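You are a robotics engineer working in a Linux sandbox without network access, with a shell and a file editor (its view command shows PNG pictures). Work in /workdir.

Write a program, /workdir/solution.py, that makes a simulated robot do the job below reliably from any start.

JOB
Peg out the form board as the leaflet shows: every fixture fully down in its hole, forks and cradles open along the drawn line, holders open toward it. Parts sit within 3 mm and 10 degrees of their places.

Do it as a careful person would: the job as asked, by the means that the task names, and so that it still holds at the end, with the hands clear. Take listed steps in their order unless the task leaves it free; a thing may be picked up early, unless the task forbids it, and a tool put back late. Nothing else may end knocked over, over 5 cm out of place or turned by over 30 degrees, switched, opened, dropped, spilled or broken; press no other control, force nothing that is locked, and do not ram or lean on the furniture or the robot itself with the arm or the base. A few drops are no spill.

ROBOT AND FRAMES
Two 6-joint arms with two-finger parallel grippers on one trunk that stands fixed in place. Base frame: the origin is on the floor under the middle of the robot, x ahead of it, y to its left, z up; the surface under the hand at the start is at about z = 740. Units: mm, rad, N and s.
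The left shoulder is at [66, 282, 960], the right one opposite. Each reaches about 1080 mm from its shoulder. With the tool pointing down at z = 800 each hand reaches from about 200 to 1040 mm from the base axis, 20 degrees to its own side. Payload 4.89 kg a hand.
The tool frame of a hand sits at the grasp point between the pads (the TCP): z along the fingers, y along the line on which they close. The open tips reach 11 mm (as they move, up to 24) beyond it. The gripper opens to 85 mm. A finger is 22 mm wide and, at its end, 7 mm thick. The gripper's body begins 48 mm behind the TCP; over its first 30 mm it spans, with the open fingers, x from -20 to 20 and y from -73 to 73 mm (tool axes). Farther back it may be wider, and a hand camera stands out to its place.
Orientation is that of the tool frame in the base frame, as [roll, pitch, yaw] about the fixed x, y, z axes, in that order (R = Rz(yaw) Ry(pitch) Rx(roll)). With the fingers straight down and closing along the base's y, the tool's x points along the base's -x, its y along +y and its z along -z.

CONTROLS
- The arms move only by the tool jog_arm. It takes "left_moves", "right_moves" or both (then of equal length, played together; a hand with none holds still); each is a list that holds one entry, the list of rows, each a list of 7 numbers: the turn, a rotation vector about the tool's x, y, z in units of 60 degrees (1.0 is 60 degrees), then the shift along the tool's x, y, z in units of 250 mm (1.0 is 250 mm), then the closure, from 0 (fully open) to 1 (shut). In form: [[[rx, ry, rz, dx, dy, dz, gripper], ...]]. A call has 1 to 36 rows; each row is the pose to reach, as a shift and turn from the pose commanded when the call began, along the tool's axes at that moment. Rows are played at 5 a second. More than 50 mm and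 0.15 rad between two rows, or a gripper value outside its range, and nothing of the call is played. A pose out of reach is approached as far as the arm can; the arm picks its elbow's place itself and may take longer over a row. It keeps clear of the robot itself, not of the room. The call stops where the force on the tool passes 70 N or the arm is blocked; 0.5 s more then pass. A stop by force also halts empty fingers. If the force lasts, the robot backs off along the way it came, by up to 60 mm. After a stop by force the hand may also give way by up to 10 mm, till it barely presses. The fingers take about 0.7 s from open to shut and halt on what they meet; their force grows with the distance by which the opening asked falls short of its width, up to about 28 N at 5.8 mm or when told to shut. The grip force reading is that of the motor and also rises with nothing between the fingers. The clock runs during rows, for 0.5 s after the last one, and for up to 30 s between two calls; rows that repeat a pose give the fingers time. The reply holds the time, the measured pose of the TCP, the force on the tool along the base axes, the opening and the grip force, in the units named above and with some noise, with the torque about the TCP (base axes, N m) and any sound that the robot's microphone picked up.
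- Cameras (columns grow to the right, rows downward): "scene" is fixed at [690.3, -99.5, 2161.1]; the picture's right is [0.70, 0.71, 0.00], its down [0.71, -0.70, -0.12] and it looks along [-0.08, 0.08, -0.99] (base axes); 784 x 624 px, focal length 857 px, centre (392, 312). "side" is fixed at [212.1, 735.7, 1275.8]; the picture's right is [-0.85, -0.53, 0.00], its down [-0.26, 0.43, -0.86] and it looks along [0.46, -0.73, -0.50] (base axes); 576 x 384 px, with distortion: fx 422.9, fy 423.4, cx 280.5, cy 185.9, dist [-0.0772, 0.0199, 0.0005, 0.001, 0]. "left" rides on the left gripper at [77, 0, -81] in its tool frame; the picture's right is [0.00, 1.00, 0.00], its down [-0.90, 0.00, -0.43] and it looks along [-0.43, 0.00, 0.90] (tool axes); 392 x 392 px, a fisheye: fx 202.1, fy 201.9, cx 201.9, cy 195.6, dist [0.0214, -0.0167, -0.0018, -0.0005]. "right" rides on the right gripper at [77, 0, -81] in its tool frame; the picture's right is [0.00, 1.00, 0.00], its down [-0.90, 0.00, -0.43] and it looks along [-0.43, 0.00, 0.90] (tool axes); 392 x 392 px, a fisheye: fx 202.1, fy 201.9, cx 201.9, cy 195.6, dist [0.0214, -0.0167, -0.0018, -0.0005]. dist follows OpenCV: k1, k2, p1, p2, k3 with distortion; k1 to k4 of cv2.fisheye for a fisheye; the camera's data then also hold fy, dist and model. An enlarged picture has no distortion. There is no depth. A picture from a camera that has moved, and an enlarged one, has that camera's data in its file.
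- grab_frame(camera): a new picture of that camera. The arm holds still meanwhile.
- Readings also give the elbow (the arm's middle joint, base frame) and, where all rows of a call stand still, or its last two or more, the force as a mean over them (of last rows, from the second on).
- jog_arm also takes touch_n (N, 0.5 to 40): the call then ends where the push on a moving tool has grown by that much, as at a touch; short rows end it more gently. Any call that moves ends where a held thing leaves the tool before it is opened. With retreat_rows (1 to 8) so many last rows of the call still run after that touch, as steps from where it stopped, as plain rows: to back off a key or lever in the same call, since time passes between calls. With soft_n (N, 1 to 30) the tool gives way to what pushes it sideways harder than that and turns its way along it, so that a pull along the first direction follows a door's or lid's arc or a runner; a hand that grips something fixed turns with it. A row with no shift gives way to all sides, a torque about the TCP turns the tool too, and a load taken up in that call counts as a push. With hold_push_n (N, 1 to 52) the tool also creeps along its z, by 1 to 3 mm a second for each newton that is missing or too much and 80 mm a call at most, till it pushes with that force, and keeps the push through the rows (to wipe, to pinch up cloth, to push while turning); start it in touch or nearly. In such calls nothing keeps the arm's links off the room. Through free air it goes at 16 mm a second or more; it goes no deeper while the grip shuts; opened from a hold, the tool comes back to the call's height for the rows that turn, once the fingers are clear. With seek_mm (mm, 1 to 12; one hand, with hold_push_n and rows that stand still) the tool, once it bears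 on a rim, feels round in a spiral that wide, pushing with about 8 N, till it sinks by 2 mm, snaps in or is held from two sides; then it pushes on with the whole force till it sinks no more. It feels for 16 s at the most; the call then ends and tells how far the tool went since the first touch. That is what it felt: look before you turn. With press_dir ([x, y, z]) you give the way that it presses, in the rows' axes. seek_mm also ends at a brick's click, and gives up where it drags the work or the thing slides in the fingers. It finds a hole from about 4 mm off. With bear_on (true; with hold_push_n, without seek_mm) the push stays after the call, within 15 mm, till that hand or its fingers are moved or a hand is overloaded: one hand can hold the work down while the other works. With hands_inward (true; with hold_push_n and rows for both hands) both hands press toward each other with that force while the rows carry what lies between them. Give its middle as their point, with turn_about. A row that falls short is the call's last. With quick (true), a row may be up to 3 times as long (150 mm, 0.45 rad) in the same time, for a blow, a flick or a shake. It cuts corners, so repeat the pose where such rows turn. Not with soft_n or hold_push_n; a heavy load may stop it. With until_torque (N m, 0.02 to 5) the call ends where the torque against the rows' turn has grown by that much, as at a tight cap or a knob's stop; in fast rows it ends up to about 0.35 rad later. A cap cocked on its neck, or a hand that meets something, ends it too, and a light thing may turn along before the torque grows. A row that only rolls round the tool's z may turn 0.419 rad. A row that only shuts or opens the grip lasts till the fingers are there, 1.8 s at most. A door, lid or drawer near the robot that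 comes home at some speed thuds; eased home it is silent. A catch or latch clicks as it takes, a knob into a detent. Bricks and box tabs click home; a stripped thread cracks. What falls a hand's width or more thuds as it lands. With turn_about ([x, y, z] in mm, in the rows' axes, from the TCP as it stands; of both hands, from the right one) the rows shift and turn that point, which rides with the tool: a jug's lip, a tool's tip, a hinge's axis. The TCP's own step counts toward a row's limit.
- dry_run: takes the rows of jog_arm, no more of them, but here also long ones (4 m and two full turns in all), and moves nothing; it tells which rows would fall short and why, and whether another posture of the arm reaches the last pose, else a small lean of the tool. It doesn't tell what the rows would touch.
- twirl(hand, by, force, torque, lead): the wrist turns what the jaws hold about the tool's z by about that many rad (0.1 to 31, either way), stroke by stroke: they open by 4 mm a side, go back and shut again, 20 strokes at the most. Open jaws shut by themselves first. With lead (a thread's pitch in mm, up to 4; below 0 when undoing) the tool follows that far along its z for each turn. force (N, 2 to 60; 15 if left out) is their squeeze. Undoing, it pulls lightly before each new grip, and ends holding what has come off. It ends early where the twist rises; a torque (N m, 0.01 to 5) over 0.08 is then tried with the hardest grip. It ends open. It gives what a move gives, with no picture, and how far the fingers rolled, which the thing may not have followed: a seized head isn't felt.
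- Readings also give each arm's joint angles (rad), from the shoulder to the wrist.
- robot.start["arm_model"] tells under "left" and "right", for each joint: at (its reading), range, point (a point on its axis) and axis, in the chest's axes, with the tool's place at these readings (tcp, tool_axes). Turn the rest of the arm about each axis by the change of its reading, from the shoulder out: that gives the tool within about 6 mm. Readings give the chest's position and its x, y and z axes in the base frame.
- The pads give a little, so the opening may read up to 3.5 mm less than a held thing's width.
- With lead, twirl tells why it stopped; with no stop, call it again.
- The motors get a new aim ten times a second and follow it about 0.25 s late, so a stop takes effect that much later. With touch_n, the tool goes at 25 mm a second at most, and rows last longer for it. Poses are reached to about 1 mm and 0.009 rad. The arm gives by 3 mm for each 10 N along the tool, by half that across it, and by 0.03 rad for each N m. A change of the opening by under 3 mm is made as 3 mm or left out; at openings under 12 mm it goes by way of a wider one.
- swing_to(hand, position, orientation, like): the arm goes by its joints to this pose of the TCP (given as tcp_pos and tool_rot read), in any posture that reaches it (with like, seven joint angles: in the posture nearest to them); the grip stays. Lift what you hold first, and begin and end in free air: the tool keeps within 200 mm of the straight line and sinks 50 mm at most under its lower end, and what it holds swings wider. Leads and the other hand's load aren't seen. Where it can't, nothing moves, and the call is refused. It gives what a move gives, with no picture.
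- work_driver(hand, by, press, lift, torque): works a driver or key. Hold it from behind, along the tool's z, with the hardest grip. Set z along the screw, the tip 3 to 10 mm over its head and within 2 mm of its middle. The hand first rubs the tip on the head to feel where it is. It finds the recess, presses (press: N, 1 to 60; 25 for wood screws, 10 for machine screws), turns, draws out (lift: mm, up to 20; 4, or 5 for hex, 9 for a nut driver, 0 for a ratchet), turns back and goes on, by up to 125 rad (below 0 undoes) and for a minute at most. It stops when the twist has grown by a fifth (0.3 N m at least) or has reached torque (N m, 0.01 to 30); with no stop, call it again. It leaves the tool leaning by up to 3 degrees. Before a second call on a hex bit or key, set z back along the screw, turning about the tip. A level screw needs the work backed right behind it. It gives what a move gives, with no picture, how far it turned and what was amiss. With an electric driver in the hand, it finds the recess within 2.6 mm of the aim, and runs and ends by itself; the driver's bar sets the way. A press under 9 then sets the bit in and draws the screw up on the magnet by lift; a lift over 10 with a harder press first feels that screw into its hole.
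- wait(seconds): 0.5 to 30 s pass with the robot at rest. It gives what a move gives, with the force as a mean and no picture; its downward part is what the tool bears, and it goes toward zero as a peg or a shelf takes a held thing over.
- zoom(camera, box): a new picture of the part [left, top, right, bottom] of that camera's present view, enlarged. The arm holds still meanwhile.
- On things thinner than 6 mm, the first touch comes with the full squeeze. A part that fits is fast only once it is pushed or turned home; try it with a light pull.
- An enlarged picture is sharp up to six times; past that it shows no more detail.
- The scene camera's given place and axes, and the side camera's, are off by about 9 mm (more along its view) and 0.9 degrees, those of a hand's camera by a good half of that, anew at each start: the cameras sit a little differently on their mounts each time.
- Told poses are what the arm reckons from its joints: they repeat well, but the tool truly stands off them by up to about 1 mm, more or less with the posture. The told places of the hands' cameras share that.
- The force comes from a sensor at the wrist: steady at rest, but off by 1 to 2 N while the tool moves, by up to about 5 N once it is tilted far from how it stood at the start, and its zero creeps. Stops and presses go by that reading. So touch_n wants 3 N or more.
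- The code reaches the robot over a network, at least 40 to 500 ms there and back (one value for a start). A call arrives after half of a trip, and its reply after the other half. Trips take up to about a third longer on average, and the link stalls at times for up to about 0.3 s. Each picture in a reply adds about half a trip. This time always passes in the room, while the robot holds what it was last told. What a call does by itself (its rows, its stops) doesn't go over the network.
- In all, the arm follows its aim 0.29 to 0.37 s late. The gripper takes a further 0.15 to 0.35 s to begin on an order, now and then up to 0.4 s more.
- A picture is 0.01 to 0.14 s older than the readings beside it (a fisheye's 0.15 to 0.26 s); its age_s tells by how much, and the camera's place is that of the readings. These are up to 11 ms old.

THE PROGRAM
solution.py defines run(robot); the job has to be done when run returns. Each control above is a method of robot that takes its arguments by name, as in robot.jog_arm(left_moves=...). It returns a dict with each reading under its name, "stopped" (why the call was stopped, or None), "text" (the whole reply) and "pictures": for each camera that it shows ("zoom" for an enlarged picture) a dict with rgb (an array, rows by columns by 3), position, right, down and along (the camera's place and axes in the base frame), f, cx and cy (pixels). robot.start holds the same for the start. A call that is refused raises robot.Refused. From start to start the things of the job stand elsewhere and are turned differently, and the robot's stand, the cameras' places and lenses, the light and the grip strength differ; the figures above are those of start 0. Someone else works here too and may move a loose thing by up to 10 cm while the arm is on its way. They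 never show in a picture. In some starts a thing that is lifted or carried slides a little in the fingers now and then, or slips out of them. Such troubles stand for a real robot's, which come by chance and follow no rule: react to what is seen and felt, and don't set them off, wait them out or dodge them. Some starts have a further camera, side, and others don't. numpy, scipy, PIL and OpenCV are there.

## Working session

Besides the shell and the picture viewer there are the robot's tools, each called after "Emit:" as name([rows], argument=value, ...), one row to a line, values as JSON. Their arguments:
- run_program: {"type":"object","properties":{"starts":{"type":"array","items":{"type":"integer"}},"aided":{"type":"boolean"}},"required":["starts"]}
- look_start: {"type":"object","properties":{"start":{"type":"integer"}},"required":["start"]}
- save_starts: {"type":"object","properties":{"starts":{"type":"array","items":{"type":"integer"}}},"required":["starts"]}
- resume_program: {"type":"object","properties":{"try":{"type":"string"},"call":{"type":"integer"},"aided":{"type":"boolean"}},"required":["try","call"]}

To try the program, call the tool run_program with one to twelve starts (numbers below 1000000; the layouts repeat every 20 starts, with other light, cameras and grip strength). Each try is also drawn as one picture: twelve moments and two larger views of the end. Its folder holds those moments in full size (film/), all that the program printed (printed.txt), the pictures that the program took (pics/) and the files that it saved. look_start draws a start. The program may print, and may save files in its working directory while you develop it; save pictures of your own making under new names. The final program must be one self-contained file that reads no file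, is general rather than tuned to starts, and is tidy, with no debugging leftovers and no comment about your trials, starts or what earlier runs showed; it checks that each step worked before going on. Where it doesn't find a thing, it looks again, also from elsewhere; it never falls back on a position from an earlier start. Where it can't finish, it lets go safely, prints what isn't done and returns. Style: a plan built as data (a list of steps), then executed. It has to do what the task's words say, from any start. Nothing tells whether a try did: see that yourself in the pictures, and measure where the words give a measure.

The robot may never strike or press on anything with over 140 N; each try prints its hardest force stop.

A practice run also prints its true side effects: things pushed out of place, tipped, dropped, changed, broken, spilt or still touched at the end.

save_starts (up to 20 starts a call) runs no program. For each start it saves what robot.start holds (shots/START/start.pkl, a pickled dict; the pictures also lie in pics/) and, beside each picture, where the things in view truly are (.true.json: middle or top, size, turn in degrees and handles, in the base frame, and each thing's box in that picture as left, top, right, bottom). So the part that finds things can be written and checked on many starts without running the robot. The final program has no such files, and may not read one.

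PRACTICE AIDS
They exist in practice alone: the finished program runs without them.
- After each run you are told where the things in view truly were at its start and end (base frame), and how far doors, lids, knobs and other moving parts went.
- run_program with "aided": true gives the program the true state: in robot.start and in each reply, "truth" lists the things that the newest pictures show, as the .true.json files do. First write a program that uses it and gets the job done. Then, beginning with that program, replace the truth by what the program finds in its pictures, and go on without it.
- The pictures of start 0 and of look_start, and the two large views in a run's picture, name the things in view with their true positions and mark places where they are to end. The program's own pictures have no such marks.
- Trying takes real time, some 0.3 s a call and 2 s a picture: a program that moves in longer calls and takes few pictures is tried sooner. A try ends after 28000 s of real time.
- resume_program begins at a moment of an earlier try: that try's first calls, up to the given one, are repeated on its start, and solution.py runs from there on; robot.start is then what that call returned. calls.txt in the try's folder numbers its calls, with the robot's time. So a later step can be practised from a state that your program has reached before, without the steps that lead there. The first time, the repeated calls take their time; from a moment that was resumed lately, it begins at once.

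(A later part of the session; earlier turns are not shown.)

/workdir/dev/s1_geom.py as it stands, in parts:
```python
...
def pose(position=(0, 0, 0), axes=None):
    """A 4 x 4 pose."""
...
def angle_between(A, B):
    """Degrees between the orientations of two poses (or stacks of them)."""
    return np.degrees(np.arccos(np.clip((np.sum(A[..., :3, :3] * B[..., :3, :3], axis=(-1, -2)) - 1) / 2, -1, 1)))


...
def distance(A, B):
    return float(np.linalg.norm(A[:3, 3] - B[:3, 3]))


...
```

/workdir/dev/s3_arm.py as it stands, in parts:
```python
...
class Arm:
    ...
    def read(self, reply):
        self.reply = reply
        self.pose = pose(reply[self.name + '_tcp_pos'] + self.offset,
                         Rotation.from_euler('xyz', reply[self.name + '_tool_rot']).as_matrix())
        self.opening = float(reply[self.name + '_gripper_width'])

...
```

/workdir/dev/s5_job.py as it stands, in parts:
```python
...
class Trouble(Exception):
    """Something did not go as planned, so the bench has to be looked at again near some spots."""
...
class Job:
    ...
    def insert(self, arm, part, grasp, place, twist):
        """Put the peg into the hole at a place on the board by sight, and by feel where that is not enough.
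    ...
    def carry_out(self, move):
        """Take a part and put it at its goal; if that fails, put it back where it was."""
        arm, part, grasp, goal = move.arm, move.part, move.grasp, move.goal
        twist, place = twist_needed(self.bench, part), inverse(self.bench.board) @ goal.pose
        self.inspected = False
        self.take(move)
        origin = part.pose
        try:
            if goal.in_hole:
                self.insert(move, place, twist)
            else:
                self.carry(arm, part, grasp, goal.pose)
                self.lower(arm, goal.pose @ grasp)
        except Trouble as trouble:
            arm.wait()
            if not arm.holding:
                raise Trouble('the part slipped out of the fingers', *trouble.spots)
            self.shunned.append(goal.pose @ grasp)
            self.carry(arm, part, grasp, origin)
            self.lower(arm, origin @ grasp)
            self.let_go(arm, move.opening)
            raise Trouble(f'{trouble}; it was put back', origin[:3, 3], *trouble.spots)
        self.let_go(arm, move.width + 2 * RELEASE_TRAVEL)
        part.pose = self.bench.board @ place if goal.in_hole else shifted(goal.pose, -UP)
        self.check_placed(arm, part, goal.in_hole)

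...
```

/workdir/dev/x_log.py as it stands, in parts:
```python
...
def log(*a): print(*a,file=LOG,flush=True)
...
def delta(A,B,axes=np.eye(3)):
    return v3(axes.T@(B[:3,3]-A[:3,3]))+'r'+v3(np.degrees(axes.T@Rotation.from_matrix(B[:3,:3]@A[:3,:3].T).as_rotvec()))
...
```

```bash
cd /workdir/dev; cat s2c_parts.py s3_arm.py
```

```text
# ------------------------------------------------------------------ finding the fixtures

Fit = collections.namedtuple('Fit', 'score outline colour pose')
ON_ITS_LEVEL = (2, 2, 0.15, 0.003, 0.003, 0.1)
BETWEEN_THE_PADS = (2, 0.4, 2, 0.012, 0.1, 0.012)


def best_views(views, point):
    """For each place of the camera, the view that shows a point best."""
    chosen = {}
    for view in views:
        at, scale = view.project(point), view.scale(point)
        merit = min(at.min() / scale, (view.size - at).min() / scale, 30) + view.f / 400
        key = tuple(view.eye.round())
        if view.shows(at, border=6) and merit > chosen.get(key, (0, None))[0]:
            chosen[key] = merit, view
    return [view for _, view in chosen.values()]


@functools.lru_cache(maxsize=None)
def orientations(kind, usual):
    """Ways for a part to rest: the usual ones, or all the others."""
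    rolls = (0,) if kind.is_round else range(0, kind.symmetry, 90 if usual else 45)
    level = [turn('z', yaw) @ turn('y', tilt) for tilt in (0, 180) for yaw in
             ((0,) if kind.is_round else range(0, kind.symmetry, 15))]
    return (level if usual else []) + [turn('z', heading) @ turn('y', tilt) @ turn('z', roll)
                                       for tilt in ((90, 50) if usual else (22, 45, 68, 90, 115, 140))
                                       for heading in range(0, 360, 15) for roll in rolls]


class Matcher:
    """Works out how a part of some kind lies near a point."""

    def __init__(self, bench, kind, views, point, but=None):
        self.bench, self.kind, self.point, self.but = bench, kind, point, but
        self.views = best_views(views, point)
        self.edges = EdgeFit(kind.solid, self.views, bench.occluders(point, but), kind.colour)

    def colour_share(self, T):
        """How much of the body shows the part's colour."""
        solid, values = self.kind.solid, [np.zeros(1)]
        for view in self.views:
            index, _ = self.edges.visible(view, T)
            index = index[solid.owner[index] > 0]
            if len(index):
                at = view.project(apply(T, solid.point[index] - 1.5 * solid.outward[index]))
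                values.append(sample(view.tint(self.kind.colour), at[None])[0])
        return float(np.mean(np.concatenate(values)))

    def sunk(self, T):
        """How deep the part would be in the table or in a plate."""
        solid = self.kind.solid
        points = apply(T, solid.point[solid.owner > 0] if self.bench.seat(T) is not None else solid.point)
        depth = self.bench.table[2, 3] - points[:, 2].min()
        for plate, place in self.bench.plates():
            heights = apply(inverse(place), points) @ plate.planes[:, :3].T + plate.planes[:, 3]
            depth = max(depth, -heights.max(1).min())
        return depth

    def rate(self, T):
        score, outline = self.edges.support(T)
        return Fit(score - 25 * max(0, self.sunk(T) - 2), outline, self.colour_share(T), T)

    def plain(self, fit):
        """Whether a fit leaves no doubt: by outline and colour, or by a near-perfect outline alone."""
        return fit.score > 25 * len(self.views) and (fit.outline > 0.6 and fit.colour > 0.5
                                                     or fit.outline > 0.78 and fit.colour > 0.15)

    def best_of(self, guesses, reaches, **limits):
        return sorted((self.rate(self.edges.refine(T, reaches, **limits)) for T in guesses), key=lambda f: -f.score)

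    def turned(self, T):
        """The poses that look much like T."""
        yaws = range(0, 90, 10) if self.kind.is_round else range(0, self.kind.symmetry, 90)
        return [T @ pose(axes=turn('z', yaw)) for yaw in yaws]

    def in_hole(self, hole):
        """The best fit of the part seated in a hole."""
        guesses = [hole] if self.kind.is_round else self.turned(hole)
        return self.best_of(guesses, (2, 1), spreads=(1, 1, 0.4, 0.01, 0.01, 0.002 if self.kind.is_round else 0.1))[0]

    def in_hand(self, expected, tool, opening):
        """The best fit of the part between the fingers, where it may have slid or swung."""
        fingers = [apply(frame, block(*[(-h, h) for h in half])) for frame, half in finger_boxes(opening + 1)]
        self.edges = EdgeFit(self.kind.solid, self.views, self.edges.others + [(Solid(fingers, 500), tool)],
                             self.kind.colour, held=True)
        # One picture tells little of distance, so the part is taken to be as far away as expected unless it has slid.
        sight = unit(self.point - self.views[0].eye)
        aside = unit(np.cross(tool[:3, 1], sight))
        unmoved = self.best_of([expected], (3, 1.5, 0.8), spreads=(2, 0.3, 0.2, 0.003, 0.003, 0.003),
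                               axes=np.column_stack([aside, np.cross(sight, aside), sight]))[0]
        self.both = unmoved, unmoved
        in_place = distance(unmoved.pose, expected) < 1.2
        if in_place and unmoved.outline > 0.8:
            return unmoved
        pads = tool @ pose((0, 0, tip_reach(opening) - 8))
        slips = [shifted(pads @ pose(axes=turn('y', swing)) @ inverse(pads) @ expected, across * aside + along * sight)
                 for across, along, swing in itertools.product(range(-16, 17, 4), (0, 10), (0, -15, 15))]
        merit = lambda fit: -fit.score - 60 * fit.colour
        limits = dict(spreads=BETWEEN_THE_PADS, axes=tool[:3, :3])
        leaders = sorted(self.best_of(slips, (4, 2), **limits), key=merit)[:4]
        slid = min(self.best_of([fit.pose for fit in leaders], (2, 1.2, 0.8), **limits), key=merit)
        self.both = unmoved, slid
        if in_place and slid.score < unmoved.score + 45:
            return unmoved
        # Blur makes a part seem a little too far away. Within that doubt it is taken to have slid straight down.
        level = unit(np.cross(tool[:3, 1], UP))
        rate = sight @ level
        drift = (apply(slid.pose, self.kind.solid.middle) - self.point) @ level - 2 * rate
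        too_far = 2 + rate * drift / (rate ** 2 + 0.06) if abs(drift) < 3.7 * abs(rate) + 0.5 else 1.5
        return slid._replace(pose=shifted(slid.pose, -too_far * sight))

    def evidence(self, view):
        """For each pixel: above zero where it has the colour, below where not, zero where it can't tell."""
        image = view.tint(self.kind.colour) - 0.5
        taken, screened = np.zeros((2, *image.shape), np.uint8)
        foot = np.append(self.point[:2], self.bench.table[2, 3] + 4)
        for solid, T in self.edges.others:
            if solid.radius < 50:
                taken |= view.outline(solid, T)
            elif (solid.hides(apply(inverse(T), [foot]), apply(inverse(T), view.eye))[0]
                  and not solid.contains(apply(inverse(T), [foot]))[0]):
                screened |= view.outline(solid, T)
        return np.where(taken | (1 - view.free), 0, np.where(screened, np.maximum(image, 0), image)).astype(np.float32)

    def outline_guesses(self, turns, count):
        """Poses whose outlines cover the colour best in all views."""
        solid = self.kind.solid
        shifts = np.array(list(itertools.product(range(-14, 15, 2), range(-14, 15, 2), range(-12, 13, 3))))
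        body = [piece - solid.middle - (0, 0, PEG_LENGTH / 2) for piece in solid.pieces[1:]]
        scores = np.zeros((len(turns), len(shifts)))
        for view in self.views:
            at, k = view.project(self.point), 0.6 / view.scale(self.point)
            patch = cv2.warpAffine(cv2.GaussianBlur(self.evidence(view), (0, 0), 0.4 / k),
                                   np.column_stack([k * np.eye(2), 44 - k * at]), (89, 89))
            u, v = np.clip(np.round((view.project(self.point + shifts) - at) * k) + 20, 0, 40).astype(int).T
            flat = k * (view.project(self.point + np.eye(3)) - at)
            for row, R in zip(scores, turns):
                shape = np.zeros((49, 49), np.uint8)
                for piece in body:
                    corners = np.round((piece @ R.T @ flat + 24) * 8).astype(np.int32)
                    cv2.fillConvexPoly(shape, cv2.convexHull(corners), 1, shift=3)
                template = 1.6 * shape - 0.6 * cv2.dilate(shape, np.ones((5, 5), np.uint8))
                row += cv2.matchTemplate(patch, template.astype(np.float32), cv2.TM_CCORR)[v, u]
        guesses = []
        for n in np.argsort(-scores.max(1)):
            T = pose(self.point + shifts[scores[n].argmax()] - turns[n] @ (solid.middle + (0, 0, PEG_LENGTH / 2)), turns[n])
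            if all(angle_between(T, other) > 24 for other in guesses):
                guesses.append(T)
            if len(guesses) == count:
                break
        return guesses

    def anywhere(self):
        """The best fit of the part in any pose."""
        fits = []
        for usual in (True, False):
            guesses = self.outline_guesses(orientations(self.kind, usual), 5 if self.kind.is_round else 14)
            if usual and self.colour_share(guesses[0]) < 0.45:
                return self.rate(guesses[0])
            leaders = self.best_of(guesses, (4, 2))[:3]
            fits += self.best_of([fit.pose for fit in leaders], (2, 1.2, 0.8))
            best = max(fits, key=lambda fit: fit.score)
            if not 0.42 < best.outline < 0.75 or best.colour < 0.5:
                break
        return self.best_of(self.turned(best.pose), (1.5, 0.8))[0]


def colour_peaks(bench, colour, views, centre, half):
    """Yields places where the colour shows from all sides and no known part accounts for it."""
    axes = [np.arange(-h, h + 1, 4.0) for h in half] + [np.array([9.0, 17, 25, 33, 41])]
    points = np.stack(np.meshgrid(*axes, indexing='ij'), -1) + np.append(centre[:2], bench.table[2, 3])
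    points = points.reshape(len(axes[0]), -1, 3)
    allowed = np.ones(points.shape[:2], bool)
    for solid, T in bench.plates():
        allowed &= ~solid.contains(apply(inverse(T), points.reshape(-1, 3) - 4 * UP)).reshape(allowed.shape)
    places = [view.project(points).astype(np.float32) for view in views]
    shown = [view.shows(at) for view, at in zip(views, places)]
    known = None
    while True:
        if known != len(bench.parts):
            known, stations = len(bench.parts), collections.defaultdict(lambda: np.zeros((3, *allowed.shape)))
            things = [(part.kind.solid, part.pose) for part in bench.parts] + bench.screens()
            for view, at, seen in zip(views, places, shown):
                taken = np.zeros(view.free.shape, np.uint8)
                for solid, T in things:
                    taken |= view.outline(solid, T)
                size = (round(7 * view.f / 380) | 1,) * 2
                untold = 1 - cv2.dilate(taken, np.ones(size, np.uint8)).astype(np.float32)
                stations[tuple(view.eye.round())] += seen * np.array([
                    sample(cv2.blur(view.tint(colour) * untold, size), at), sample(cv2.blur(untold, size), at), seen])
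            tinted, told = sum(s[:2] / np.maximum(s[2], 1) for s in stations.values())
            strength = tinted / np.maximum(told + 0.3, 1.8)
            strength = cv2.blur(strength.reshape(len(axes[0]), len(axes[1]), -1), (3, 3)).reshape(allowed.shape)
        k = np.unravel_index(np.argmax(strength * allowed), allowed.shape)
        if strength[k] * allowed[k] < 0.45:
            return
        allowed &= np.linalg.norm(points - points[k], axis=2) > 14
        yield points[k]


def find_parts(bench, views, centre, half, keep=()):
    """Replace what is known of the parts on a piece of ground by what the views show."""
    inside = lambda point: np.all(np.abs(point[:2] - centre[:2]) < half)
    bench.parts = [part for part in bench.parts if part in keep or not inside(part.middle)]
    taken = lambda point: any(np.linalg.norm(part.middle - point) < 13 for part in bench.parts)
    for hole in bench.holes():
        stem = apply(hole, [(0, 0, 10), (0, 0, 15), (0, 0, 20)])
        if inside(stem[0]) and not taken(stem[1]):
            seen = best_views(views, stem[1])
            fits = []
            for kind in KINDS.values():
                if seen and np.mean([sample(v.tint(kind.colour), v.project(stem)[None]) for v in seen]) > 0.5:
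                    matcher = Matcher(bench, kind, views, stem[1])
                    fit = matcher.in_hole(hole)
                    if matcher.plain(fit) and bench.seat(fit.pose) is not None:
                        fits.append((fit.score, Part(kind, fit.pose)))
            bench.parts += [max(fits, key=lambda f: f[0])[1]] if fits else []
    for kind in sorted(KINDS.values(), key=lambda kind: kind.colour == 'black'):
        for point in itertools.islice(colour_peaks(bench, kind.colour, views, centre, half), 10):
            matcher = Matcher(bench, kind, views, point)
            if len(matcher.views) > 1:
                fit = matcher.anywhere()
                part = Part(kind, fit.pose)
                if matcher.plain(fit) and not taken(part.middle):
                    bench.parts.append(part)
# ------------------------------------------------------------------ the arms

TOOL_DOWN = np.diag([-1.0, 1.0, -1.0])
CAMERA_MOUNT = pose((77, 0, -81), turn('y', -25.5) @ turn('z', 90))
FULL_OPENING = 85.3


def tip_reach(opening):
    """How far the fingertips stand beyond the TCP at an opening."""
    return np.sqrt(57.15 ** 2 - (np.asarray(opening) / 2 - 4.9) ** 2) - 32.8


def finger_boxes(opening, travel=0.0):
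    """Pads and the ribs behind them, in the tool frame; with travel, all that each sweeps as it opens by so much."""
    tip, inner = float(tip_reach(opening)), opening / 2
    return [box((-half, half), (side * inner, side * (inner + travel + thick)), (tip - 38, tip - short))
            for side in (-1, 1) for half, thick, short in ((11, 7, 0), (8, 10.5, 5), (8, 13, 9))]


def body_boxes(opening, extra=0.0):
    """Knuckles, palm and the boxes on the gripper, in the tool frame."""
    root, outer = float(tip_reach(opening)) - 38, opening / 2 + 31
    boxes = [box((-16, 16), (-outer, outer), (-48, root)),
             box((-20, 20), (-73, 73), (-92, -48)),
             box((-20, 20), (-outer - 10, outer + 10), (-48, root - 18)),
             box((-57, -25), (-18, 18), (-125, -77)),
             box((-13, 13), (-17, 17), (-17, 17), pose((80, 0, -95), turn('y', -25.5))),
             box((25, 70), (-8, 8), (-125, -95))]
    return [(frame, half + extra) for frame, half in boxes]


def hand_boxes(opening, travel=0.0):
    """The whole hand; its body is given some air."""
    return finger_boxes(opening, travel) + body_boxes(opening + 2 * travel, extra=2.0)


class Kinematics:
    """Closed-form reach of one arm with its elbow up, built from the robot's own model."""

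    MOST_ROLL = 2.95

    def __init__(self, model, chest, chest_axes):
        points = np.array(model['point']) @ chest_axes + chest
        axes = np.array(model['axis']) @ chest_axes
        across = unit(axes[1])
        in_plane = lambda v: np.linalg.norm(v - (v @ across) * across)
        wrist = points[5] + axes[5] * ((points[6] - points[5]) @ axes[5])
        self.base = np.array([points[0][0], points[0][1], points[1][2]])
        self.sideways = (wrist - self.base) @ across
        self.hand = np.linalg.norm(np.array(model['tcp']) @ chest_axes + chest - wrist)
        self.knuckle = in_plane(wrist - points[4])
        self.upper, self.lower = in_plane(points[3] - points[1]), in_plane(points[4] - points[3])

    def _plane(self, position, pointing):
        """Wrist centre, the arm plane's forward and sideways axes, and the fifth joint's axis."""
        wrist = position - self.hand * pointing
        flat = (wrist - self.base)[:, :2]
        radius = np.maximum(np.linalg.norm(flat, axis=1), abs(self.sideways) + 1)
        heading = np.arctan2(flat[:, 1], flat[:, 0]) - np.arcsin(self.sideways / radius)
        forward = np.stack([np.cos(heading), np.sin(heading), 0 * heading], 1)
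        across = np.cross(UP, forward)
        return wrist, forward, across, unit(np.cross(pointing, across))

    def roll(self, T):
        """The last joint's angle for a stack of tool poses."""
        fifth = self._plane(T[:, :3, 3], T[:, :3, 2])[3]
        return np.arctan2(np.sum(fifth * T[:, :3, 1], 1), -np.sum(fifth * T[:, :3, 0], 1))

    def line(self, A, B, step, turn_step):
        """Poses from A (left out) to B on a straight line that keeps the last joint off its ends."""
        rolls = self.roll(np.array([A, B]))
        count = int(max(1, np.ceil(distance(A, B) / step), np.ceil(np.radians(angle_between(A, B)) / turn_step)))
        while True:
            s = np.arange(count + 1)[:, None] / count
            position = A[:3, 3] + s * (B[:3, 3] - A[:3, 3])
            pointing = unit(A[:3, 2] + s * (B[:3, 2] - A[:3, 2]))
            fifth = self._plane(position, pointing)[3]
            roll = rolls[0] + s * (rolls[1] - rolls[0])
            x = -fifth * np.cos(roll) - np.cross(pointing, fifth) * np.sin(roll)
            T = np.tile(np.eye(4), (count + 1, 1, 1))
            T[:, :3] = np.stack([x, np.cross(pointing, x), pointing, position], 2)
            if count > 400 or np.radians(angle_between(T[:-1], T[1:]).max()) < 1.2 * turn_step:
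                return T[1:]
            count += 1 + count // 4

    def links(self, T):
        """For a stack of tool poses: which are in easy reach, and balls round wrist and forearm."""
        position, pointing = T[:, :3, 3], T[:, :3, 2]
        wrist, forward, across, fifth = self._plane(position, pointing)
        knuckle = wrist - self.knuckle * fifth
        end = knuckle - self.sideways * across
        out, rise = np.sum((end - self.base) * forward, 1), end[:, 2] - self.base[2]
        span = np.hypot(out, rise)
        reached = ((span < self.upper + self.lower - 12) & (out > 250) & (np.abs(self.roll(T)) < self.MOST_ROLL)
                   & (np.abs(np.sum(pointing * across, 1)) < 0.92))
        cosine = (self.upper ** 2 + span ** 2 - self.lower ** 2) / (2 * self.upper * span)
        slope = np.arctan2(rise, out) + np.arccos(np.clip(cosine, -1, 1))
        elbow = self.base + self.upper * (np.cos(slope)[:, None] * forward + np.sin(slope)[:, None] * UP)
        balls = ([position - back * pointing for back in (115, 150, 195, 242, 265)]
                 + [knuckle + s * fifth for s in (50, 0, -20)] + [(knuckle + end) / 2]
                 + [end + s * (elbow - end) for s in (0, 0.2, 0.4, 0.7, 1)])
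        return reached, np.stack(balls, 1), np.array([44, 48, 50, 54, 50, 54, 56, 52, 56, 62, 56, 56, 60, 75.0])


class Arm:
    """One arm: its readings, the pose it was last told, and moves to poses of the base frame."""

    def __init__(self, robot, name):
        start = robot.start
        self.robot, self.name = robot, name
        self.side = 1 if name == 'left' else -1
        self.kinematics = Kinematics(start['arm_model'][name], np.array(start['chest position']),
                                     np.array(start['chest axes']))
        self.lens = start['pictures'][name]
        self.mount, self.offset, self.table_colour = CAMERA_MOUNT, np.zeros(3), TABLE_COLOUR
        self.rest = pose((430, 520 * self.side, 1020), TOOL_DOWN)
        self.closure = 0.0
        self.read(start)
        self.told = self.pose

    def read(self, reply):
        self.reply = reply
        self.pose = pose(reply[self.name + '_tcp_pos'] + self.offset,
                         Rotation.from_euler('xyz', reply[self.name + '_tool_rot']).as_matrix())
        self.opening = float(reply[self.name + '_gripper_width'])

    @property
    def holding(self):
        return self.closure == 1 and self.opening > 3

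    def play(self, poses, **options):
        """One call of rows. True if nothing stopped it."""
        steps = inverse(self.told) @ np.array(poses)
        rows = np.column_stack([Rotation.from_matrix(steps[:, :3, :3]).as_rotvec() / (np.pi / 3),
                                steps[:, :3, 3] / 250, np.full(len(steps), self.closure)])
        self.read(self.robot.jog_arm(**{self.name + '_moves': [rows.tolist()]}, **options))
        stopped = self.reply['stopped']
        self.told = self.pose if stopped or 'hold_push_n' in options else poses[-1]
        return not stopped

    def follow(self, waypoints, step=32.0, **options):
        """Go through the waypoints on straight lines. True if the arm got to the last."""
        poses, here = [], self.told
        for there in waypoints:
            poses += list(self.kinematics.line(here, there, step, 0.09)) + [there] * 2
            here = there
        if not all(self.play(poses[k:k + 26], **options) for k in range(0, len(poses), 26)):
            return False
        for _ in range(3):
            if distance(self.pose, here) < 1.2 or options:
                break
            self.wait()
        # Taking the reading as the new reference cancels the arm's sag on the next short move.
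        if not options:
            self.told = self.pose
        return distance(self.pose, here) < 5 and angle_between(self.pose, here) < 2.5

    def press(self, poses, force, **options):
        """Play rows while pushing straight down."""
        return self.play(poses, hold_push_n=force, press_dir=(-self.told[2, :3]).tolist(), **options)

    def wait(self):
        self.read(self.robot.wait(seconds=0.5))

    def set_opening(self, opening):
        self.closure = float(np.clip(1 - opening / FULL_OPENING, 0, 1))
        self.play([self.told] * 3)

    def zoom(self, centre, radius):
        """An enlarged picture of the ball round centre."""
        v = apply(inverse(self.pose @ self.mount), centre)
        off_axis = np.arctan2(np.hypot(v[0], v[1]), v[2])
        middle = np.array([self.lens['cx'], self.lens['cy']]) + self.lens['f'] * off_axis * unit(v[:2])
        size = self.lens['rgb'].shape[0]
        half = float(np.clip(self.lens['f'] * np.arctan(radius / np.linalg.norm(v)), size / 12, size * 0.3))
        u, w = np.clip(middle, half, size - half)
        reply = self.robot.zoom(camera=self.name, box=[round(u - half), round(w - half), round(u + half), round(w + half)])
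        picture = reply['pictures']['zoom']
        tool = pose(self.pose[:3, 3], picture_axes(picture) @ CAMERA_MOUNT[:3, :3].T)
        return View(picture, tool @ self.mount, tool, self.opening, self.table_colour)
```

```bash
cd /workdir/dev; cat s4_plan.py s4b_grasp.py x_log.py build.sh odd.py
```

```text
# ------------------------------------------------------------------ ways for the arms

class Space:
    """The room that one arm has between the things on the bench and the other arm."""

    def __init__(self, arm, bench, but=()):
        self.kinematics, self.side = arm.kinematics, arm.side
        self.level = bench.board[2, 3]
        self.obstacles = Obstacles(bench.boxes(but) + [box((250, 500), (-420 * arm.side, -640 * arm.side), (990, 1400))])

    def room(self, poses, shape):
        """Least gap round arm and hand at each pose; far below zero where it is out of reach."""
        reached, balls, radii = self.kinematics.links(poses)
        room = np.where(reached, self.obstacles.ball_room(balls, radii + 5), -99.0)
        open_ = room > 0
        if open_.any():
            room[open_] = np.minimum(room[open_], self.obstacles.box_room(poses[open_, None] @ shape[0], shape[1]))
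        return room

    def room_along(self, waypoints, shape):
        lines = [self.kinematics.line(A, B, 12, 0.08) for A, B in zip(waypoints, waypoints[1:])]
        return self.room(np.concatenate(lines), shape).min()

    def route(self, A, B, shape):
        """Waypoints from A to B: straight, or as low as may be over the things, or by way of open ground."""
        if self.room_along([A, B], shape) > 12:
            return [B]
        tight = np.minimum(self.room(np.array([A, B]), shape), 5) - 1.5
        middle = np.array([500, 130 * self.side, 0])
        for height, pull in itertools.product((60, 85, 115, 150, 200, 270), (0, 0.4, 1)):
            a, b = (shifted(T, (0, 0, max(0, self.level + height - T[2, 3]))) for T in (A, B))
            way = [a] + [shifted(T, pull * (middle - T[:3, 3]) * (1, 1, 0)) for T in (a, b) if pull] + [b]
            if (self.room_along(way, shape) > 9 and self.room_along([A, a], shape) > tight[0]
                    and self.room_along([b, B], shape) > tight[1]):
                return way + [B]
        return None


def aimed(eye, target, depth, heading=0):
    """The tool pose that puts the camera at eye and shows the target, and depth beyond it, clear of the fingers."""
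    sight = turn('z', -heading) @ (target - eye)
    to_target, to_far_side = np.degrees(np.arctan2(sight[0] + np.array([0, depth]), -sight[2]))
    pitch = max(min(0, to_target - 5), to_far_side - 34)
    axes = turn('z', heading) @ turn('y', -pitch) @ turn('x', 0.8 * np.degrees(np.arcsin(unit(sight)[1]))) @ TOOL_DOWN
    return pose(eye - axes @ CAMERA_MOUNT[:3, 3], axes)
# ------------------------------------------------------------------ ways to hold and to move a fixture

Grasps = collections.namedtuple('Grasps', 'tool width cost seats family')
Goal = collections.namedtuple('Goal', 'pose cost in_hole')
Move = collections.namedtuple('Move', 'cost arm part grasp width opening goal')
BACK_OFF, LIFT, RELEASE_TRAVEL = 45.0, 30.0, 3.5
MOST_TILT, SKEW_COST = 72, 0.7


def extents(solid, frame):
    """How far the solid reaches along -y and +y of a frame, on a millimetre grid in its x-z plane."""
    grid = np.arange(-40, 40) + 0.5
    start = apply(frame, [(x, 0, z) for x in grid for z in grid]) @ solid.planes[:, :3].T + solid.planes[:, 3]
    rate = solid.planes[:, :3] @ frame[:3, 1]
    cut = -start / np.where(np.abs(rate) < 1e-6, 1e-6, rate)
    low = np.maximum.reduceat(np.where(rate <= -1e-6, cut, -np.inf), solid.first_plane, axis=1)
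    high = np.minimum.reduceat(np.where(rate > -1e-6, cut, np.inf), solid.first_plane, axis=1)
    return (np.where(high > low, low, np.inf).min(1).reshape(80, 80),
            np.where(high > low, high, -np.inf).max(1).reshape(80, 80))


def pinches(solid, frame):
    """Yields the firm pinches with the tool's axes along a frame: fingertips, width, the contact's radius
    and its middle."""
    low, high = extents(solid, frame)
    for x, z in itertools.product(range(20, 61, 2), range(14, 71, 2)):
        met, firm = np.s_[x - 13:x + 13, :z + 2], np.s_[x - 10:x + 10, :z - 1]
        one, two = low[met].min(), high[met].max()
        patches = [np.argwhere(low[firm] < one + 0.55), np.argwhere(high[firm] > two - 0.55)]
        if min(map(len, patches)) < 9 or np.isfinite(high[x - 17:x + 17, :max(z - 35, 0)]).any():
            continue
        area, shared = cv2.intersectConvexConvex(*[cv2.convexHull(patch.astype(np.float32)) for patch in patches])
        if area > 4:
            m = cv2.moments(shared)
            middle = np.array([x - 49.5 + m['m10'] / m['m00'], 0, m['m01'] / m['m00'] - 39.5])
            radius = np.sqrt((m['mu20'] + m['mu02']) / m['m00'])
            if radius > 1.4:
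                yield np.array([x - 40, (one + two) / 2, z - 40]), round(two - one), radius, middle


@functools.lru_cache(maxsize=None)
def grasps(kind):
    """All ways to hold a part, as poses of the tool in its frame. Those of a family come from one direction, and
    agree in whether the fingers let the part be seated in a hole and be laid flat."""
    rows = []
    sides = [np.eye(3), turn('x', 90)] + ([] if kind.is_round else [turn('z', 90)])
    for family, (side, angle) in enumerate(itertools.product(sides, range(0, 360, 15))):
        frame = pose(kind.solid.middle, side @ TOOL_DOWN @ turn('y', angle))
        across, onward = abs(frame[2, 1]) < 0.5, unit(frame[:3, 2] * (1, 1, 0))
        for tips, width, radius, middle in pinches(kind.solid, frame):
            tool = frame @ pose(tips - UP * tip_reach(width))
            lever = np.linalg.norm(apply(frame, middle)[:2])
            cost = (1.5 * np.exp(-radius / 3.5) + 0.03 * lever + 0.005 * abs(middle[0] - tips[0])
                    + 0.5 * np.exp((middle[2] - tips[2]) / 6))
            seats = across and apply(frame, tips)[2] - 11 * abs(frame[2, 0]) > 2 and frame[2, 2] < -0.2
            lays = across and (kind.solid.corners - apply(frame, tips)).dot(onward).max() > 11 * abs(frame[:3, 0] @ onward) + 2
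            for yaw in range(0, 180, 15) if kind.is_round and across else (0,):
                rows.append((pose(axes=turn('z', yaw)) @ tool, width, cost, seats, 4 * (180 * family + yaw) + 2 * seats + lays))
    return Grasps(*(np.array(column) for column in zip(*rows)))


def backed(tool):
    return tool @ pose((0, 0, -BACK_OFF))


def load_boxes(part, grasp):
    """A held part in the tool frame, with some air for it to slide."""
    return [(frame, half + 4) for frame, half in moved(inverse(grasp), part.kind.boxes)]


def tilt_cost(tools):
    tilt = 180 - lean(tools)
    return np.where(tilt < MOST_TILT, 0.4 * (tilt / 45) ** 2, np.inf)


def room_cost(room):
    return np.where(room > 1, 0.9 * np.exp((1 - np.maximum(room, 1)) / 2), np.inf)


def twist_needed(bench, part):
    """How far, in degrees either way, the peg of a part may stand off where it is thought to."""
    peg_hidden = part.kind.is_round and lean(part.pose) < 30 and bench.seat(part.pose) is None
    return 50 if peg_hidden else 15 if part.kind.is_round else 0


class Planner:
    """Finds the cheapest way for one arm to take a part and to put it at one of several goals.

    With a skew the hand comes down turned by so many degrees, and the part swings into line as the fingers shut.
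    """

    def __init__(self, arm, bench, part, shunned, skew):
        self.arm, self.bench, self.part, self.shunned, self.skew = arm, bench, part, shunned, skew
        self.space = Space(arm, bench, but=[part])

    def shun_cost(self, tools):
        """Poses near those that have failed count against a move."""
        cost = np.zeros(len(tools))
        for T in self.shunned:
            alike = angle_between(tools, T) < 22
            cost += 0.8 * alike * np.exp(-np.linalg.norm(tools[:, :3, 3] - T[:3, 3], axis=1) / 15)
        return cost

    def room(self, tools, widths, travels):
        """Least gap round the hand at each tool pose, and backed off or raised from it."""
        room = np.zeros(len(tools))
        for width, travel in set(zip(widths, travels)):
            k = (widths == width) & (travels == travel)
            poses = np.concatenate([tools[k], backed(tools[k]), shifted(tools[k], LIFT * UP)])
            room[k] = self.space.room(poses, stacked(hand_boxes(width, travel))).reshape(3, -1).min(0)
        return room

    def holds(self):
        """The best few grasps from each direction that fit where the part is, with finger travel and cost."""
        held, widths, costs, seats, families = grasps(self.part.kind)
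        if self.skew:
            held, widths, costs = held @ pose(axes=turn('z', self.skew)), widths + 3, costs + SKEW_COST
        tools = self.part.pose @ held
        costs = costs + tilt_cost(tools) * (3 if lean(self.part.pose) < 15 else 1)
        near = self.space.obstacles.near(self.part.middle, 80)
        travels, travel_costs = np.array([5.0, 2.5]), np.array([0, 0.4])
        rough = np.full((len(tools), 2), np.inf)
        for width, n in itertools.product(np.unique(widths), (0, 1)):
            k = np.flatnonzero(np.isfinite(costs) & (widths == width))
            if len(k):
                frames, halves = stacked(finger_boxes(width, travels[n]))
                rough[k, n] = costs[k] + travel_costs[n] + room_cost(near.box_room(tools[k, None] @ frames, halves, 9))
        order = np.argsort(rough.min(1))[:np.isfinite(rough.min(1)).sum()]
        k = np.array([k for family in np.unique(families[order]) for k in order[families[order] == family][:12:4]] * 2, int)
        n, held = rough[k].argmin(1), held[k]
        # Each grasp comes twice: with the hand's camera on either side.
        held[len(k) // 2:] = held[len(k) // 2:] @ pose(axes=turn('z', 180))
        tools = self.part.pose @ held
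        costs = costs[k] + travel_costs[n] + room_cost(self.room(tools, widths[k], travels[n])) + self.shun_cost(tools)
        return [column[np.isfinite(costs)] for column in (held, widths[k], travels[n], seats[k] & (not self.skew), costs)]

    def best(self, goals, to_beat):
        """The cheapest move under a cost, or None."""
        held, widths, travels, seats, costs = self.holds()
        kinematics = self.arm.kinematics
        in_hole = np.array([goal.in_hole for goal in goals])
        i, j = np.nonzero(seats[:, None] | ~in_hole)
        places = np.array([goal.pose for goal in goals])[j]
        starts, ends = self.part.pose @ held[i], places @ held[i]
        bound = (costs[i] + np.array([goal.cost for goal in goals])[j] + tilt_cost(ends) + self.shun_cost(ends)
                 + 0.02 * (np.abs(kinematics.roll(starts)) + np.abs(kinematics.roll(ends))))
        bound[~kinematics.links(ends)[0]] = np.inf
        order, found = np.argsort(bound), None
        twist = twist_needed(self.bench, self.part)
        for batch in np.split(order, range(150, len(order), 150)):
            batch = batch[bound[batch] < to_beat]
            if not len(batch):
                break
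            room = np.min([self.room(places[batch] @ pose(axes=turn('z', yaw)) @ held[i[batch]], widths[i[batch]],
                                     np.full(len(batch), RELEASE_TRAVEL)) for yaw in {-twist, 0, twist}], axis=0)
            for cost, k in sorted(zip(bound[batch] + room_cost(room), batch))[:8]:
                n = i[k]
                move = Move(cost, self.arm, self.part, held[n], widths[n], widths[n] + 2 * travels[n], goals[j[k]])
                if cost < to_beat and self.has_routes(move):
                    found, to_beat = move, cost
        return found

    def has_routes(self, move):
        start, end = move.part.pose @ move.grasp, move.goal.pose @ move.grasp
        load = load_boxes(move.part, move.grasp)
        return (self.space.route(self.arm.rest, backed(start), stacked(hand_boxes(move.opening))) is not None
                and self.space.route(shifted(start, LIFT * UP), shifted(end, LIFT * UP),
                                     stacked(hand_boxes(move.width) + load)) is not None)


def clear_goals(bench, part, goals):
    """Those goals at which the part would keep clear of the other parts."""
    others = Obstacles([b for other in bench.parts if other is not part for b in moved(other.pose, other.kind.boxes)]
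                       + [box((-200, 170), (-300, 300), (0, 1250))])
    frames, halves = stacked(part.kind.boxes)
    room = others.box_room(np.array([goal.pose for goal in goals])[:, None] @ frames, halves)
    return [goal for goal, gap in zip(goals, room) if gap > (3 if goal.in_hole else 25)]


def hole_goals(holes, step, cost):
    return [Goal(hole @ pose(axes=turn('z', yaw)), cost(hole), True) for hole in holes for yaw in range(0, 360, step)]


def table_goals(bench, part, cost):
    """Ways to lay a part flat on the open table before the board; best with its head toward the nearer arm."""
    side = np.sign(part.middle[1] - bench.board[1, 3])
    present = np.degrees(np.arctan2(part.pose[2, 1], -part.pose[2, 0])) if part.kind.is_round else 0
    goals = []
    for y, heading, roll in itertools.product((90, 0, 180), (90, 45, 135, 0, 180), range(0, 360, 90)):
        axes = turn('z', side * heading) @ turn('y', 90) @ turn('z', present + roll)
        height = 1 - (part.kind.solid.corners @ axes[2]).min()
        place = bench.table @ pose((-205, side * y, height), axes) @ pose(-part.kind.solid.middle)
        futile = 3.0 if distance(place, part.pose) < 15 else 0.0
        goals.append(Goal(place, cost + futile + abs(heading - 90) / 100 + max(0, y - 90) / 150, False))
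    return goals


def cheapest_move(arms, bench, choices, shunned):
    """The best move for any of the (part, goals) choices; the search ends at one that is good enough."""
    best = None
    for skew, (part, goals), arm in itertools.product((0, -12, 12), choices, arms):
        to_beat = best.cost if best else np.inf
        goals = [goal for goal in goals if not skew or not goal.in_hole and goal.cost + SKEW_COST + 0.3 < to_beat]
        if goals and to_beat > 0.6 and arm.side * (part.middle[1] - bench.board[1, 3]) > -200:
            goals = clear_goals(bench, part, goals)
            best = goals and Planner(arm, bench, part, shunned, skew).best(goals, to_beat) or best
    return best


def next_move(arms, bench, targets, shunned):
    """A move toward filling one of the open targets: straight in, by way of a spare hole or the table, or
    clearing something else out of the way. None if there is no such move."""
    kind = KINDS[targets[0].kind]
    holes = [bench.hole(*target.place) for target in targets]
    used = {target.place[:2] for step in LEAFLET for target in step}
    spare = [bench.hole(*place) for place in itertools.product(range(5), range(8)) if place not in used]
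    apart = lambda T, spots: min((np.linalg.norm((T[:3, 3] - spot)[:2]) for spot in spots), default=np.inf)
    sites = [hole[:3, 3] for hole in holes]
    home = hole_goals(holes, kind.symmetry, lambda hole: 0.0)
    halfway = hole_goals(spare, 90, lambda hole: 0.7 + apart(hole, sites) / 400)

    def bring(parts, bench=bench):
        choices = [(part, home if bench.on_board(part) else home + halfway + table_goals(bench, part, 2.8))
                   for part in parts]
        return cheapest_move(arms, bench, choices, shunned)

    def clear(parts, spots):
        far_off = [hole for hole in spare if apart(hole, spots) > 80]
        aside = hole_goals(far_off, 90, lambda hole: np.exp(2 - apart(hole, spots + sites) / 45))
        moves = (cheapest_move(arms, bench, [(part, aside + table_goals(bench, part, 1.5))], shunned) for part in parts)
        return next(filter(None, moves), None)

    def free(stray):
        near = sorted((part for part in bench.parts if part is not stray and apart(part.pose, [stray.middle]) < 75),
                      key=lambda part: apart(part.pose, [stray.middle]))
        moves = {part: bring([stray], bench.without(part)) for part in near}
        return clear(sorted(near, key=lambda part: moves[part].cost if moves[part] else np.inf), [stray.middle])

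    fitted = list(filter(bench.is_fitted, bench.parts))
    wanted = sorted((part for part in bench.parts if part.kind is kind and part not in fitted),
                    key=lambda part: (not bench.on_board(part), bench.seat(part.pose) is None, lean(part.pose) > 30))
    if not wanted:
        return None
    # A part that lies among fitted fixtures comes first, even if some of them have to make way for a while.
    for part in wanted:
        if bench.seat(part.pose) is None and any(apart(other.pose, [part.middle]) < 70 for other in fitted):
            move = bring([part]) or free(part)
            if move:
                return move
    spots = sites + [part.middle for part in wanted]
    others = [part for part in bench.parts if part not in fitted + wanted and apart(part.pose, spots) < 110]
    return bring(wanted) or clear(sorted(others, key=lambda part: apart(part.pose, spots)), spots)


# ---- development logging
import pickle,time,traceback
LOG=open('log.txt','w');T0=time.time();NPIC=[0];KEEP=[];JOB=[]
def log(*a): print(*a,file=LOG,flush=True)
_print=print
def hdg(v): return np.degrees(np.arctan2(v[1],v[0]))
def describe(b,p):
    T=p.pose;rel=apply(inverse(b.board),p.middle)
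    st='seat' if b.seat(T) is not None else 'up' if lean(T)<8 else 'L%d'%lean(T)
    return '%s:%s(%d,%d,%d)%s'%(p.kind.name[:2],st,*rel.round(),' y%d'%hdg(T[:3,0]) if lean(T)<8 else ' h%d xz%.1f'%(hdg(T[:3,2]),T[2,0]))
def v3(v): return '(%s)'%','.join('%.1f'%x for x in v)
def delta(A,B,axes=np.eye(3)):
    return v3(axes.T@(B[:3,3]-A[:3,3]))+'r'+v3(np.degrees(axes.T@Rotation.from_matrix(B[:3,:3]@A[:3,:3].T).as_rotvec()))
def pack(v): return dict(png=cv2.imencode('.png',v.rgb)[1],f=v.f,cx=v.centre[0]+.5,cy=v.centre[1]+.5,camera=v.camera,tool=v.tool,opening=getattr(v,'opening',85.3),table_colour=v.table_colour)
def snap(b): return dict(board=b.board,racks=dict(b.racks),tray=b.tray,leaflet=b.leaflet,parts=[(p.kind.name,p.pose) for p in b.parts])
def wrap(owner,name):
    def deco(f):
        old=getattr(owner,name) if owner else globals()[name]
        new=lambda *a,**k:f(old,*a,**k)
        setattr(owner,name,new) if owner else globals().__setitem__(name,new)
    return deco
@wrap(Arm,'zoom')
def _(old,s,*a):
    v=old(s,*a);v.opening=s.opening;NPIC[0]+=1;return v
@wrap(Arm,'play')
def _(old,s,poses,**o):
    ok=old(s,poses,**o)
    if (not ok and ('touch_n' not in o or 'left the' in s.reply['stopped'])) or 'hold_push_n' in o:
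        log('    play',[k for k in o if k not in('press_dir',)],'t%.0f'%s.reply['time'],'z%.1f'%(s.pose[2,3]-poses[0][2,3]),'w%.1f'%s.opening,str(s.reply['stopped']).split(':')[-1][:50])
    return ok
@wrap(Job,'carry_out')
def _(old,s,m):
    b=s.bench;st,en=m.part.pose@m.grasp,m.goal.pose@m.grasp;rel=apply(inverse(b.board),m.goal.pose[:3,3])
    log('MOVE t%.0f %s %s -> %s(%d,%d) c%.2f w%d/%d tilt %d/%d tipz %.0f cam %d'%(m.arm.reply['time'],m.arm.name[0],describe(b,m.part),'T' if b.is_fitted(Part(m.part.kind,m.goal.pose)) else 'spare' if m.goal.in_hole else 'table',*rel[:2].round(),m.cost,m.width,m.opening,round(180-lean(st)),round(180-lean(en)),apply(m.grasp,(0,0,tip_reach(m.width)))[2],round(100*en[2,0])))
    JOB[:]=[s,m]
    try: old(s,m)
    except Trouble as t: log('  TROUBLE',t,[apply(inverse(b.board),w).round().tolist() for w in t.spots]);raise
def fitlog(tag,m,before,f,axes=np.eye(3)):
    KEEP.append(dict(tag=tag,kind=m.kind.name,views=[pack(v) for v in m.views],before=before,after=f.pose,bench=snap(m.bench)))
    log('  %s#%d'%(tag,len(KEEP)-1),'s%.0f o%.2f c%.2f'%f[:3],delta(before,f.pose,axes),'' if m.plain(f) else 'NOT PLAIN')
INSIDE=[0]
@wrap(Matcher,'best_of')
def _(old,s,guesses,*a,**k):
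    r=old(s,guesses,*a,**k)
    if not INSIDE[0]: fitlog('look',s,min(guesses,key=lambda T:angle_between(T,r[0].pose)),r[0])
    return r
TRUTH=[None]
@wrap(Matcher,'in_hand')
def _(old,s,e,tool,w):
    INSIDE[0]+=1;f=old(s,e,tool,w);INSIDE[0]-=1;fitlog('hand w%.1f '%w,s,e,f,tool[:3,:3])
    u,sl=s.both
    extra=''
    if TRUTH[0]:
        mid=apply(e,s.kind.solid.middle);t=min(TRUTH[0],key=lambda t:np.linalg.norm(t.get('centre',np.zeros(3))-mid))
        d=t['centre']+JOB[1].arm.offset-mid
        if np.linalg.norm(d)<20: extra='TRUE '+v3(tool[:3,:3].T@d)+' tilt %s'%t.get('tilt');KEEP[-1]['truth']=t
    log('     un %.0f'%u.score,delta(e,u.pose,tool[:3,:3]),'sl %.0f'%sl.score,delta(e,sl.pose,tool[:3,:3]),extra,'SLID' if f is sl else '')
    return f
@wrap(None,'find_parts')
def _(old,b,views,centre,half,keep=()):
    before=snap(b);known=[p.middle for p in b.parts]
    INSIDE[0]+=1;old(b,views,centre,half,keep);INSIDE[0]-=1
    KEEP.append(dict(tag='survey',views=[pack(v) for v in views] if len(known)>11 else [],centre=centre,half=half,bench=before,after=snap(b)))
    log('SURVEY#%d'%(len(KEEP)-1),apply(inverse(b.board),centre)[:2].round(),len(views),'parts',len(known),'->',len(b.parts),'fitted',sum(map(b.is_fitted,b.parts)),[describe(b,p) for p in b.parts if len(known)>11 and min(np.linalg.norm(p.middle-k) for k in known)>3])
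@wrap(None,'follow_board')
def _(old,vs,b,about):
    B=old(vs,b,about);log('  board',v3(apply(B@inverse(b),about)-about),'%.2f'%(hdg(B[:3,0])-hdg(b[:3,0])),sum(len(find_holes(v,b,BOARD_HOLES,5)[0]) for v in vs));return B
@wrap(Job,'lower')
def _(old,s,arm,tool):
    old(s,arm,tool);log('  lower',v3(arm.pose[:3,3]-tool[:3,3]),'stop' if arm.reply['stopped'] else '')
@wrap(Arm,'set_opening')
def _(old,s,w):
    if w==0 and JOB: log('  grip at',delta(JOB[1].part.pose@JOB[1].grasp,s.pose,s.pose[:3,:3]),'w%.1f'%s.opening,'stop' if s.reply['stopped'] else '')
    old(s,w)
_run=run
class Spy:
    def __init__(s,r): s.r=r
    def __getattr__(s,n): return getattr(s.r,n)
    def zoom(s,**k):
        r=s.r.zoom(**k);TRUTH[0]=r.get('truth');return r
def run(robot):
    robot=Spy(robot)
    try: _run(robot)
    except Exception: log(traceback.format_exc());raise
    finally:
        log('END real %.0f cpu %.0f pics %d'%(time.time()-T0,time.process_time(),NPIC[0]));pickle.dump(KEEP,open('keep.pkl','wb'))
#!/bin/bash
cd /workdir/dev
python3 - "$@" <<'PY'
import sys
parts=[open(f+'.py').read().strip('\n') for f in 's0_head s1_geom s1b_things s2_view s2b_world s2c_parts s3_arm s4_plan s4b_grasp s5_job'.split()]
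s='\n\n\n'.join(parts)+'\n'
for extra in sys.argv[1:]: s+=open(extra).read()
open('../solution.py','w').write(s)
PY
python3 -m py_compile ../solution.py && wc -l ../solution.py
import sys,re,glob
for pat in sys.argv[1:]:
  for d in sorted(glob.glob('/workdir/runs/'+pat)):
    L=open(d+'/log.txt').read().split('\n');blocks=[[]]
    for l in L:
        if l.startswith(('MOVE','SURVEY','END')): blocks.append([])
        blocks[-1].append(l)
    print('==',d.split('/')[-1],'moves',sum(l.startswith('MOVE') for l in L),L[-2][:40])
    for b in blocks:
        t='\n'.join(b)
        if re.search('TROUBLE|NOT PLAIN|SLID|seek|torque|Traceback|left the|Error',t) or re.search(r'grip at.*stop',t) or (t.startswith('SURVEY') and "['" in t):
            print('\n'.join(l[:175] for l in b if not (l.startswith('  look') and 'NOT' not in l and 'TROUBLE' not in t)))
```

```bash
cd /workdir/dev; python3 - <<'E'
s=open('s5_job.py').read()
s=s.replace("""                self.insert(move, place, twist)
""","""                went_in, grasp = self.insert(arm, part, grasp, place, twist)
                if not went_in:
                    raise Trouble('the peg did not go into its hole', goal.pose[:3, 3])
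""")
open('s5_job.py','w').write(s)
s=open('s2c_parts.py').read()
s=s.replace("        self.both = unmoved, unmoved\n","").replace("        self.both = unmoved, slid\n","")
open('s2c_parts.py','w').write(s)
s=open('x_log.py').read()
s=s.replace("    u,sl=s.both\n","")
s=s.replace("""    log('     un %.0f'%u.score,delta(e,u.pose,tool[:3,:3]),'sl %.0f'%sl.score,delta(e,sl.pose,tool[:3,:3]),extra,'SLID' if f is sl else '')
""","""    log('     ',extra,'SLID' if distance(f.pose,e)>1.3 or angle_between(f.pose,e)>2 else '')
""")
open('x_log.py','w').write(s)
E
./build.sh x_log.py; cat t_plan.py; OMP_NUM_THREADS=1 timeout 550 python3 t_plan.py 0 1 2 3 4 5 6 7 8 9 > /tmp/p1.txt & OMP_NUM_THREADS=1 timeout 550 python3 t_plan.py 10 11 12 13 14 15 16 17 18 19 > /tmp/p2.txt; wait; cat /tmp/p1.txt /tmp/p2.txt
```

```text
1923 ../solution.py
from scenes import *
class FakeRobot:
    def __init__(s,n):
        s.start=pickle.load(open(f'/workdir/shots/{n}/start.pkl','rb'))
def arms_for(n):
    r=FakeRobot(n);return [Arm(r,'left'),Arm(r,'right')]
def tell(b,m):
    st,en=m.part.pose@m.grasp,m.goal.pose@m.grasp
    rel=apply(inverse(b.board),m.goal.pose[:3,3])
    fin=b.is_fitted(Part(m.part.kind,m.goal.pose))
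    tip=apply(st,(0,0,tip_reach(m.width)));
    return '%s %s -> %s(%d,%d) c%.2f w%d/%d tilt %d/%d tipz %.0f'%(m.arm.name[0],describe(b,m.part),'T' if fin else 'spare' if m.goal.in_hole else 'table',*rel[:2].round(),m.cost,m.width,m.opening,round(180-lean(st)),round(180-lean(en)),apply(m.grasp,(0,0,tip_reach(m.width)))[2])
def play(n,b=None,verbose=True,steps=LEAFLET):
    b=b or scene(n);arms=arms_for(n);t=time.time();count=0
    for step in steps:
        for _ in range(14):
            op=b.unfilled(step)
            if not op: break
            m=next_move(arms,b,op,[])
            if m is None: print('  NO MOVE',step[0].kind,[describe(b,p) for p in b.parts if p.kind.name==step[0].kind and not b.is_fitted(p)]);break
            count+=1
            if verbose and (m.cost>3.75 or m.part.kind.name!=step[0].kind or '-v' in sys.argv): print('  ',tell(b,m))
            m.part.pose=m.goal.pose if m.goal.in_hole else shifted(m.goal.pose,-UP)
    print(n,'moves',count,'left',sum(len(b.unfilled(s)) for s in steps),'%.0fs'%(time.time()-t),flush=True)
if __name__=='__main__':
    for n in [int(a) for a in sys.argv[1:] if a[0]!='-']: play(n)
   r po:L90(-157,-347,-8) h-172 xz-0.2 -> table(-205,15) c3.81 w14/24 tilt 4/4 tipz 22
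   r po:L91(-97,-394,-8) h-176 xz0.4 -> table(-205,-76) c4.30 w53/63 tilt 9/9 tipz 14
0 moves 23 left 0 106s
   l pl:L89(113,204,-6) h-10 xz1.0 -> table(-205,81) c3.83 w20/30 tilt 0/0 tipz 29
   l pl:seat(-90,157,9) y-89 -> spare(90,67) c0.39 w22/32 tilt 0/0 tipz 7
   l sw:L89(-66,203,-6) h-12 xz1.0 -> table(-205,81) c5.68 w30/40 tilt 29/30 tipz 15
   r po:L57(103,-195,0) h88 xz-0.4 -> spare(-45,158) c1.67 w19/29 tilt 27/30 tipz 32
1 moves 27 left 1 59s
2 moves 20 left 0 28s
   r po:L90(-89,-382,-7) h-164 xz-0.8 -> table(-205,-76) c5.33 w56/66 tilt 4/4 tipz 14
3 moves 20 left 0 40s
4 moves 22 left 0 38s
5 moves 24 left 0 32s
   l pl:L89(-22,421,-6) h89 xz-1.0 -> table(-205,81) c3.78 w30/40 tilt 0/0 tipz 15
6 moves 22 left 0 36s
7 moves 20 left 0 33s
   l sw:L89(163,212,-3) h5 xz-0.0 -> table(-205,81) c3.84 w30/40 tilt 0/0 tipz 15
   l cr:L88(3,201,-7) h-24 xz-0.0 -> table(-205,82) c4.67 w30/40 tilt 1/0 tipz 13
8 moves 21 left 0 34s
   l po:L58(-110,-197,0) h102 xz-0.3 -> spare(45,157) c1.54 w14/24 tilt 19/45 tipz 14
9 moves 24 left 0 38s
   l pl:L89(171,301,-7) h12 xz-1.0 -> table(-205,81) c4.07 w30/40 tilt 15/15 tipz 15
   l cr:L89(-15,202,-7) h-23 xz-0.0 -> table(-205,83) c4.63 w30/40 tilt 1/0 tipz 13
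   r po:L90(1,-428,-8) h-85 xz0.4 -> table(-205,-76) c3.90 w14/24 tilt 5/5 tipz 24
10 moves 23 left 0 108s
11 moves 22 left 0 37s
12 moves 21 left 0 34s
13 moves 23 left 0 42s
   l cr:L90(-30,204,-7) h-28 xz-0.0 -> table(-205,82) c5.02 w30/40 tilt 0/0 tipz 13
   r po:L90(154,-209,-8) h18 xz-1.0 -> table(-205,-76) c3.86 w14/24 tilt 8/8 tipz 18
14 moves 25 left 0 38s
15 moves 24 left 0 26s
16 moves 21 left 0 28s
   l sw:L89(70,411,-7) h93 xz1.0 -> table(-205,-9) c3.79 w28/38 tilt 1/0 tipz -7
17 moves 22 left 0 45s
18 moves 21 left 0 27s
   l cr:L90(100,202,-3) h-15 xz0.3 -> table(-205,-7) c3.90 w27/37 tilt 17/0 tipz 13
19 moves 25 left 0 35s
```

```bash
cd /workdir/dev; ./build.sh x_log.py; ls ../runs | tail -3
```

```text
1923 ../solution.py
015_start38
015_start39
015_start47
```

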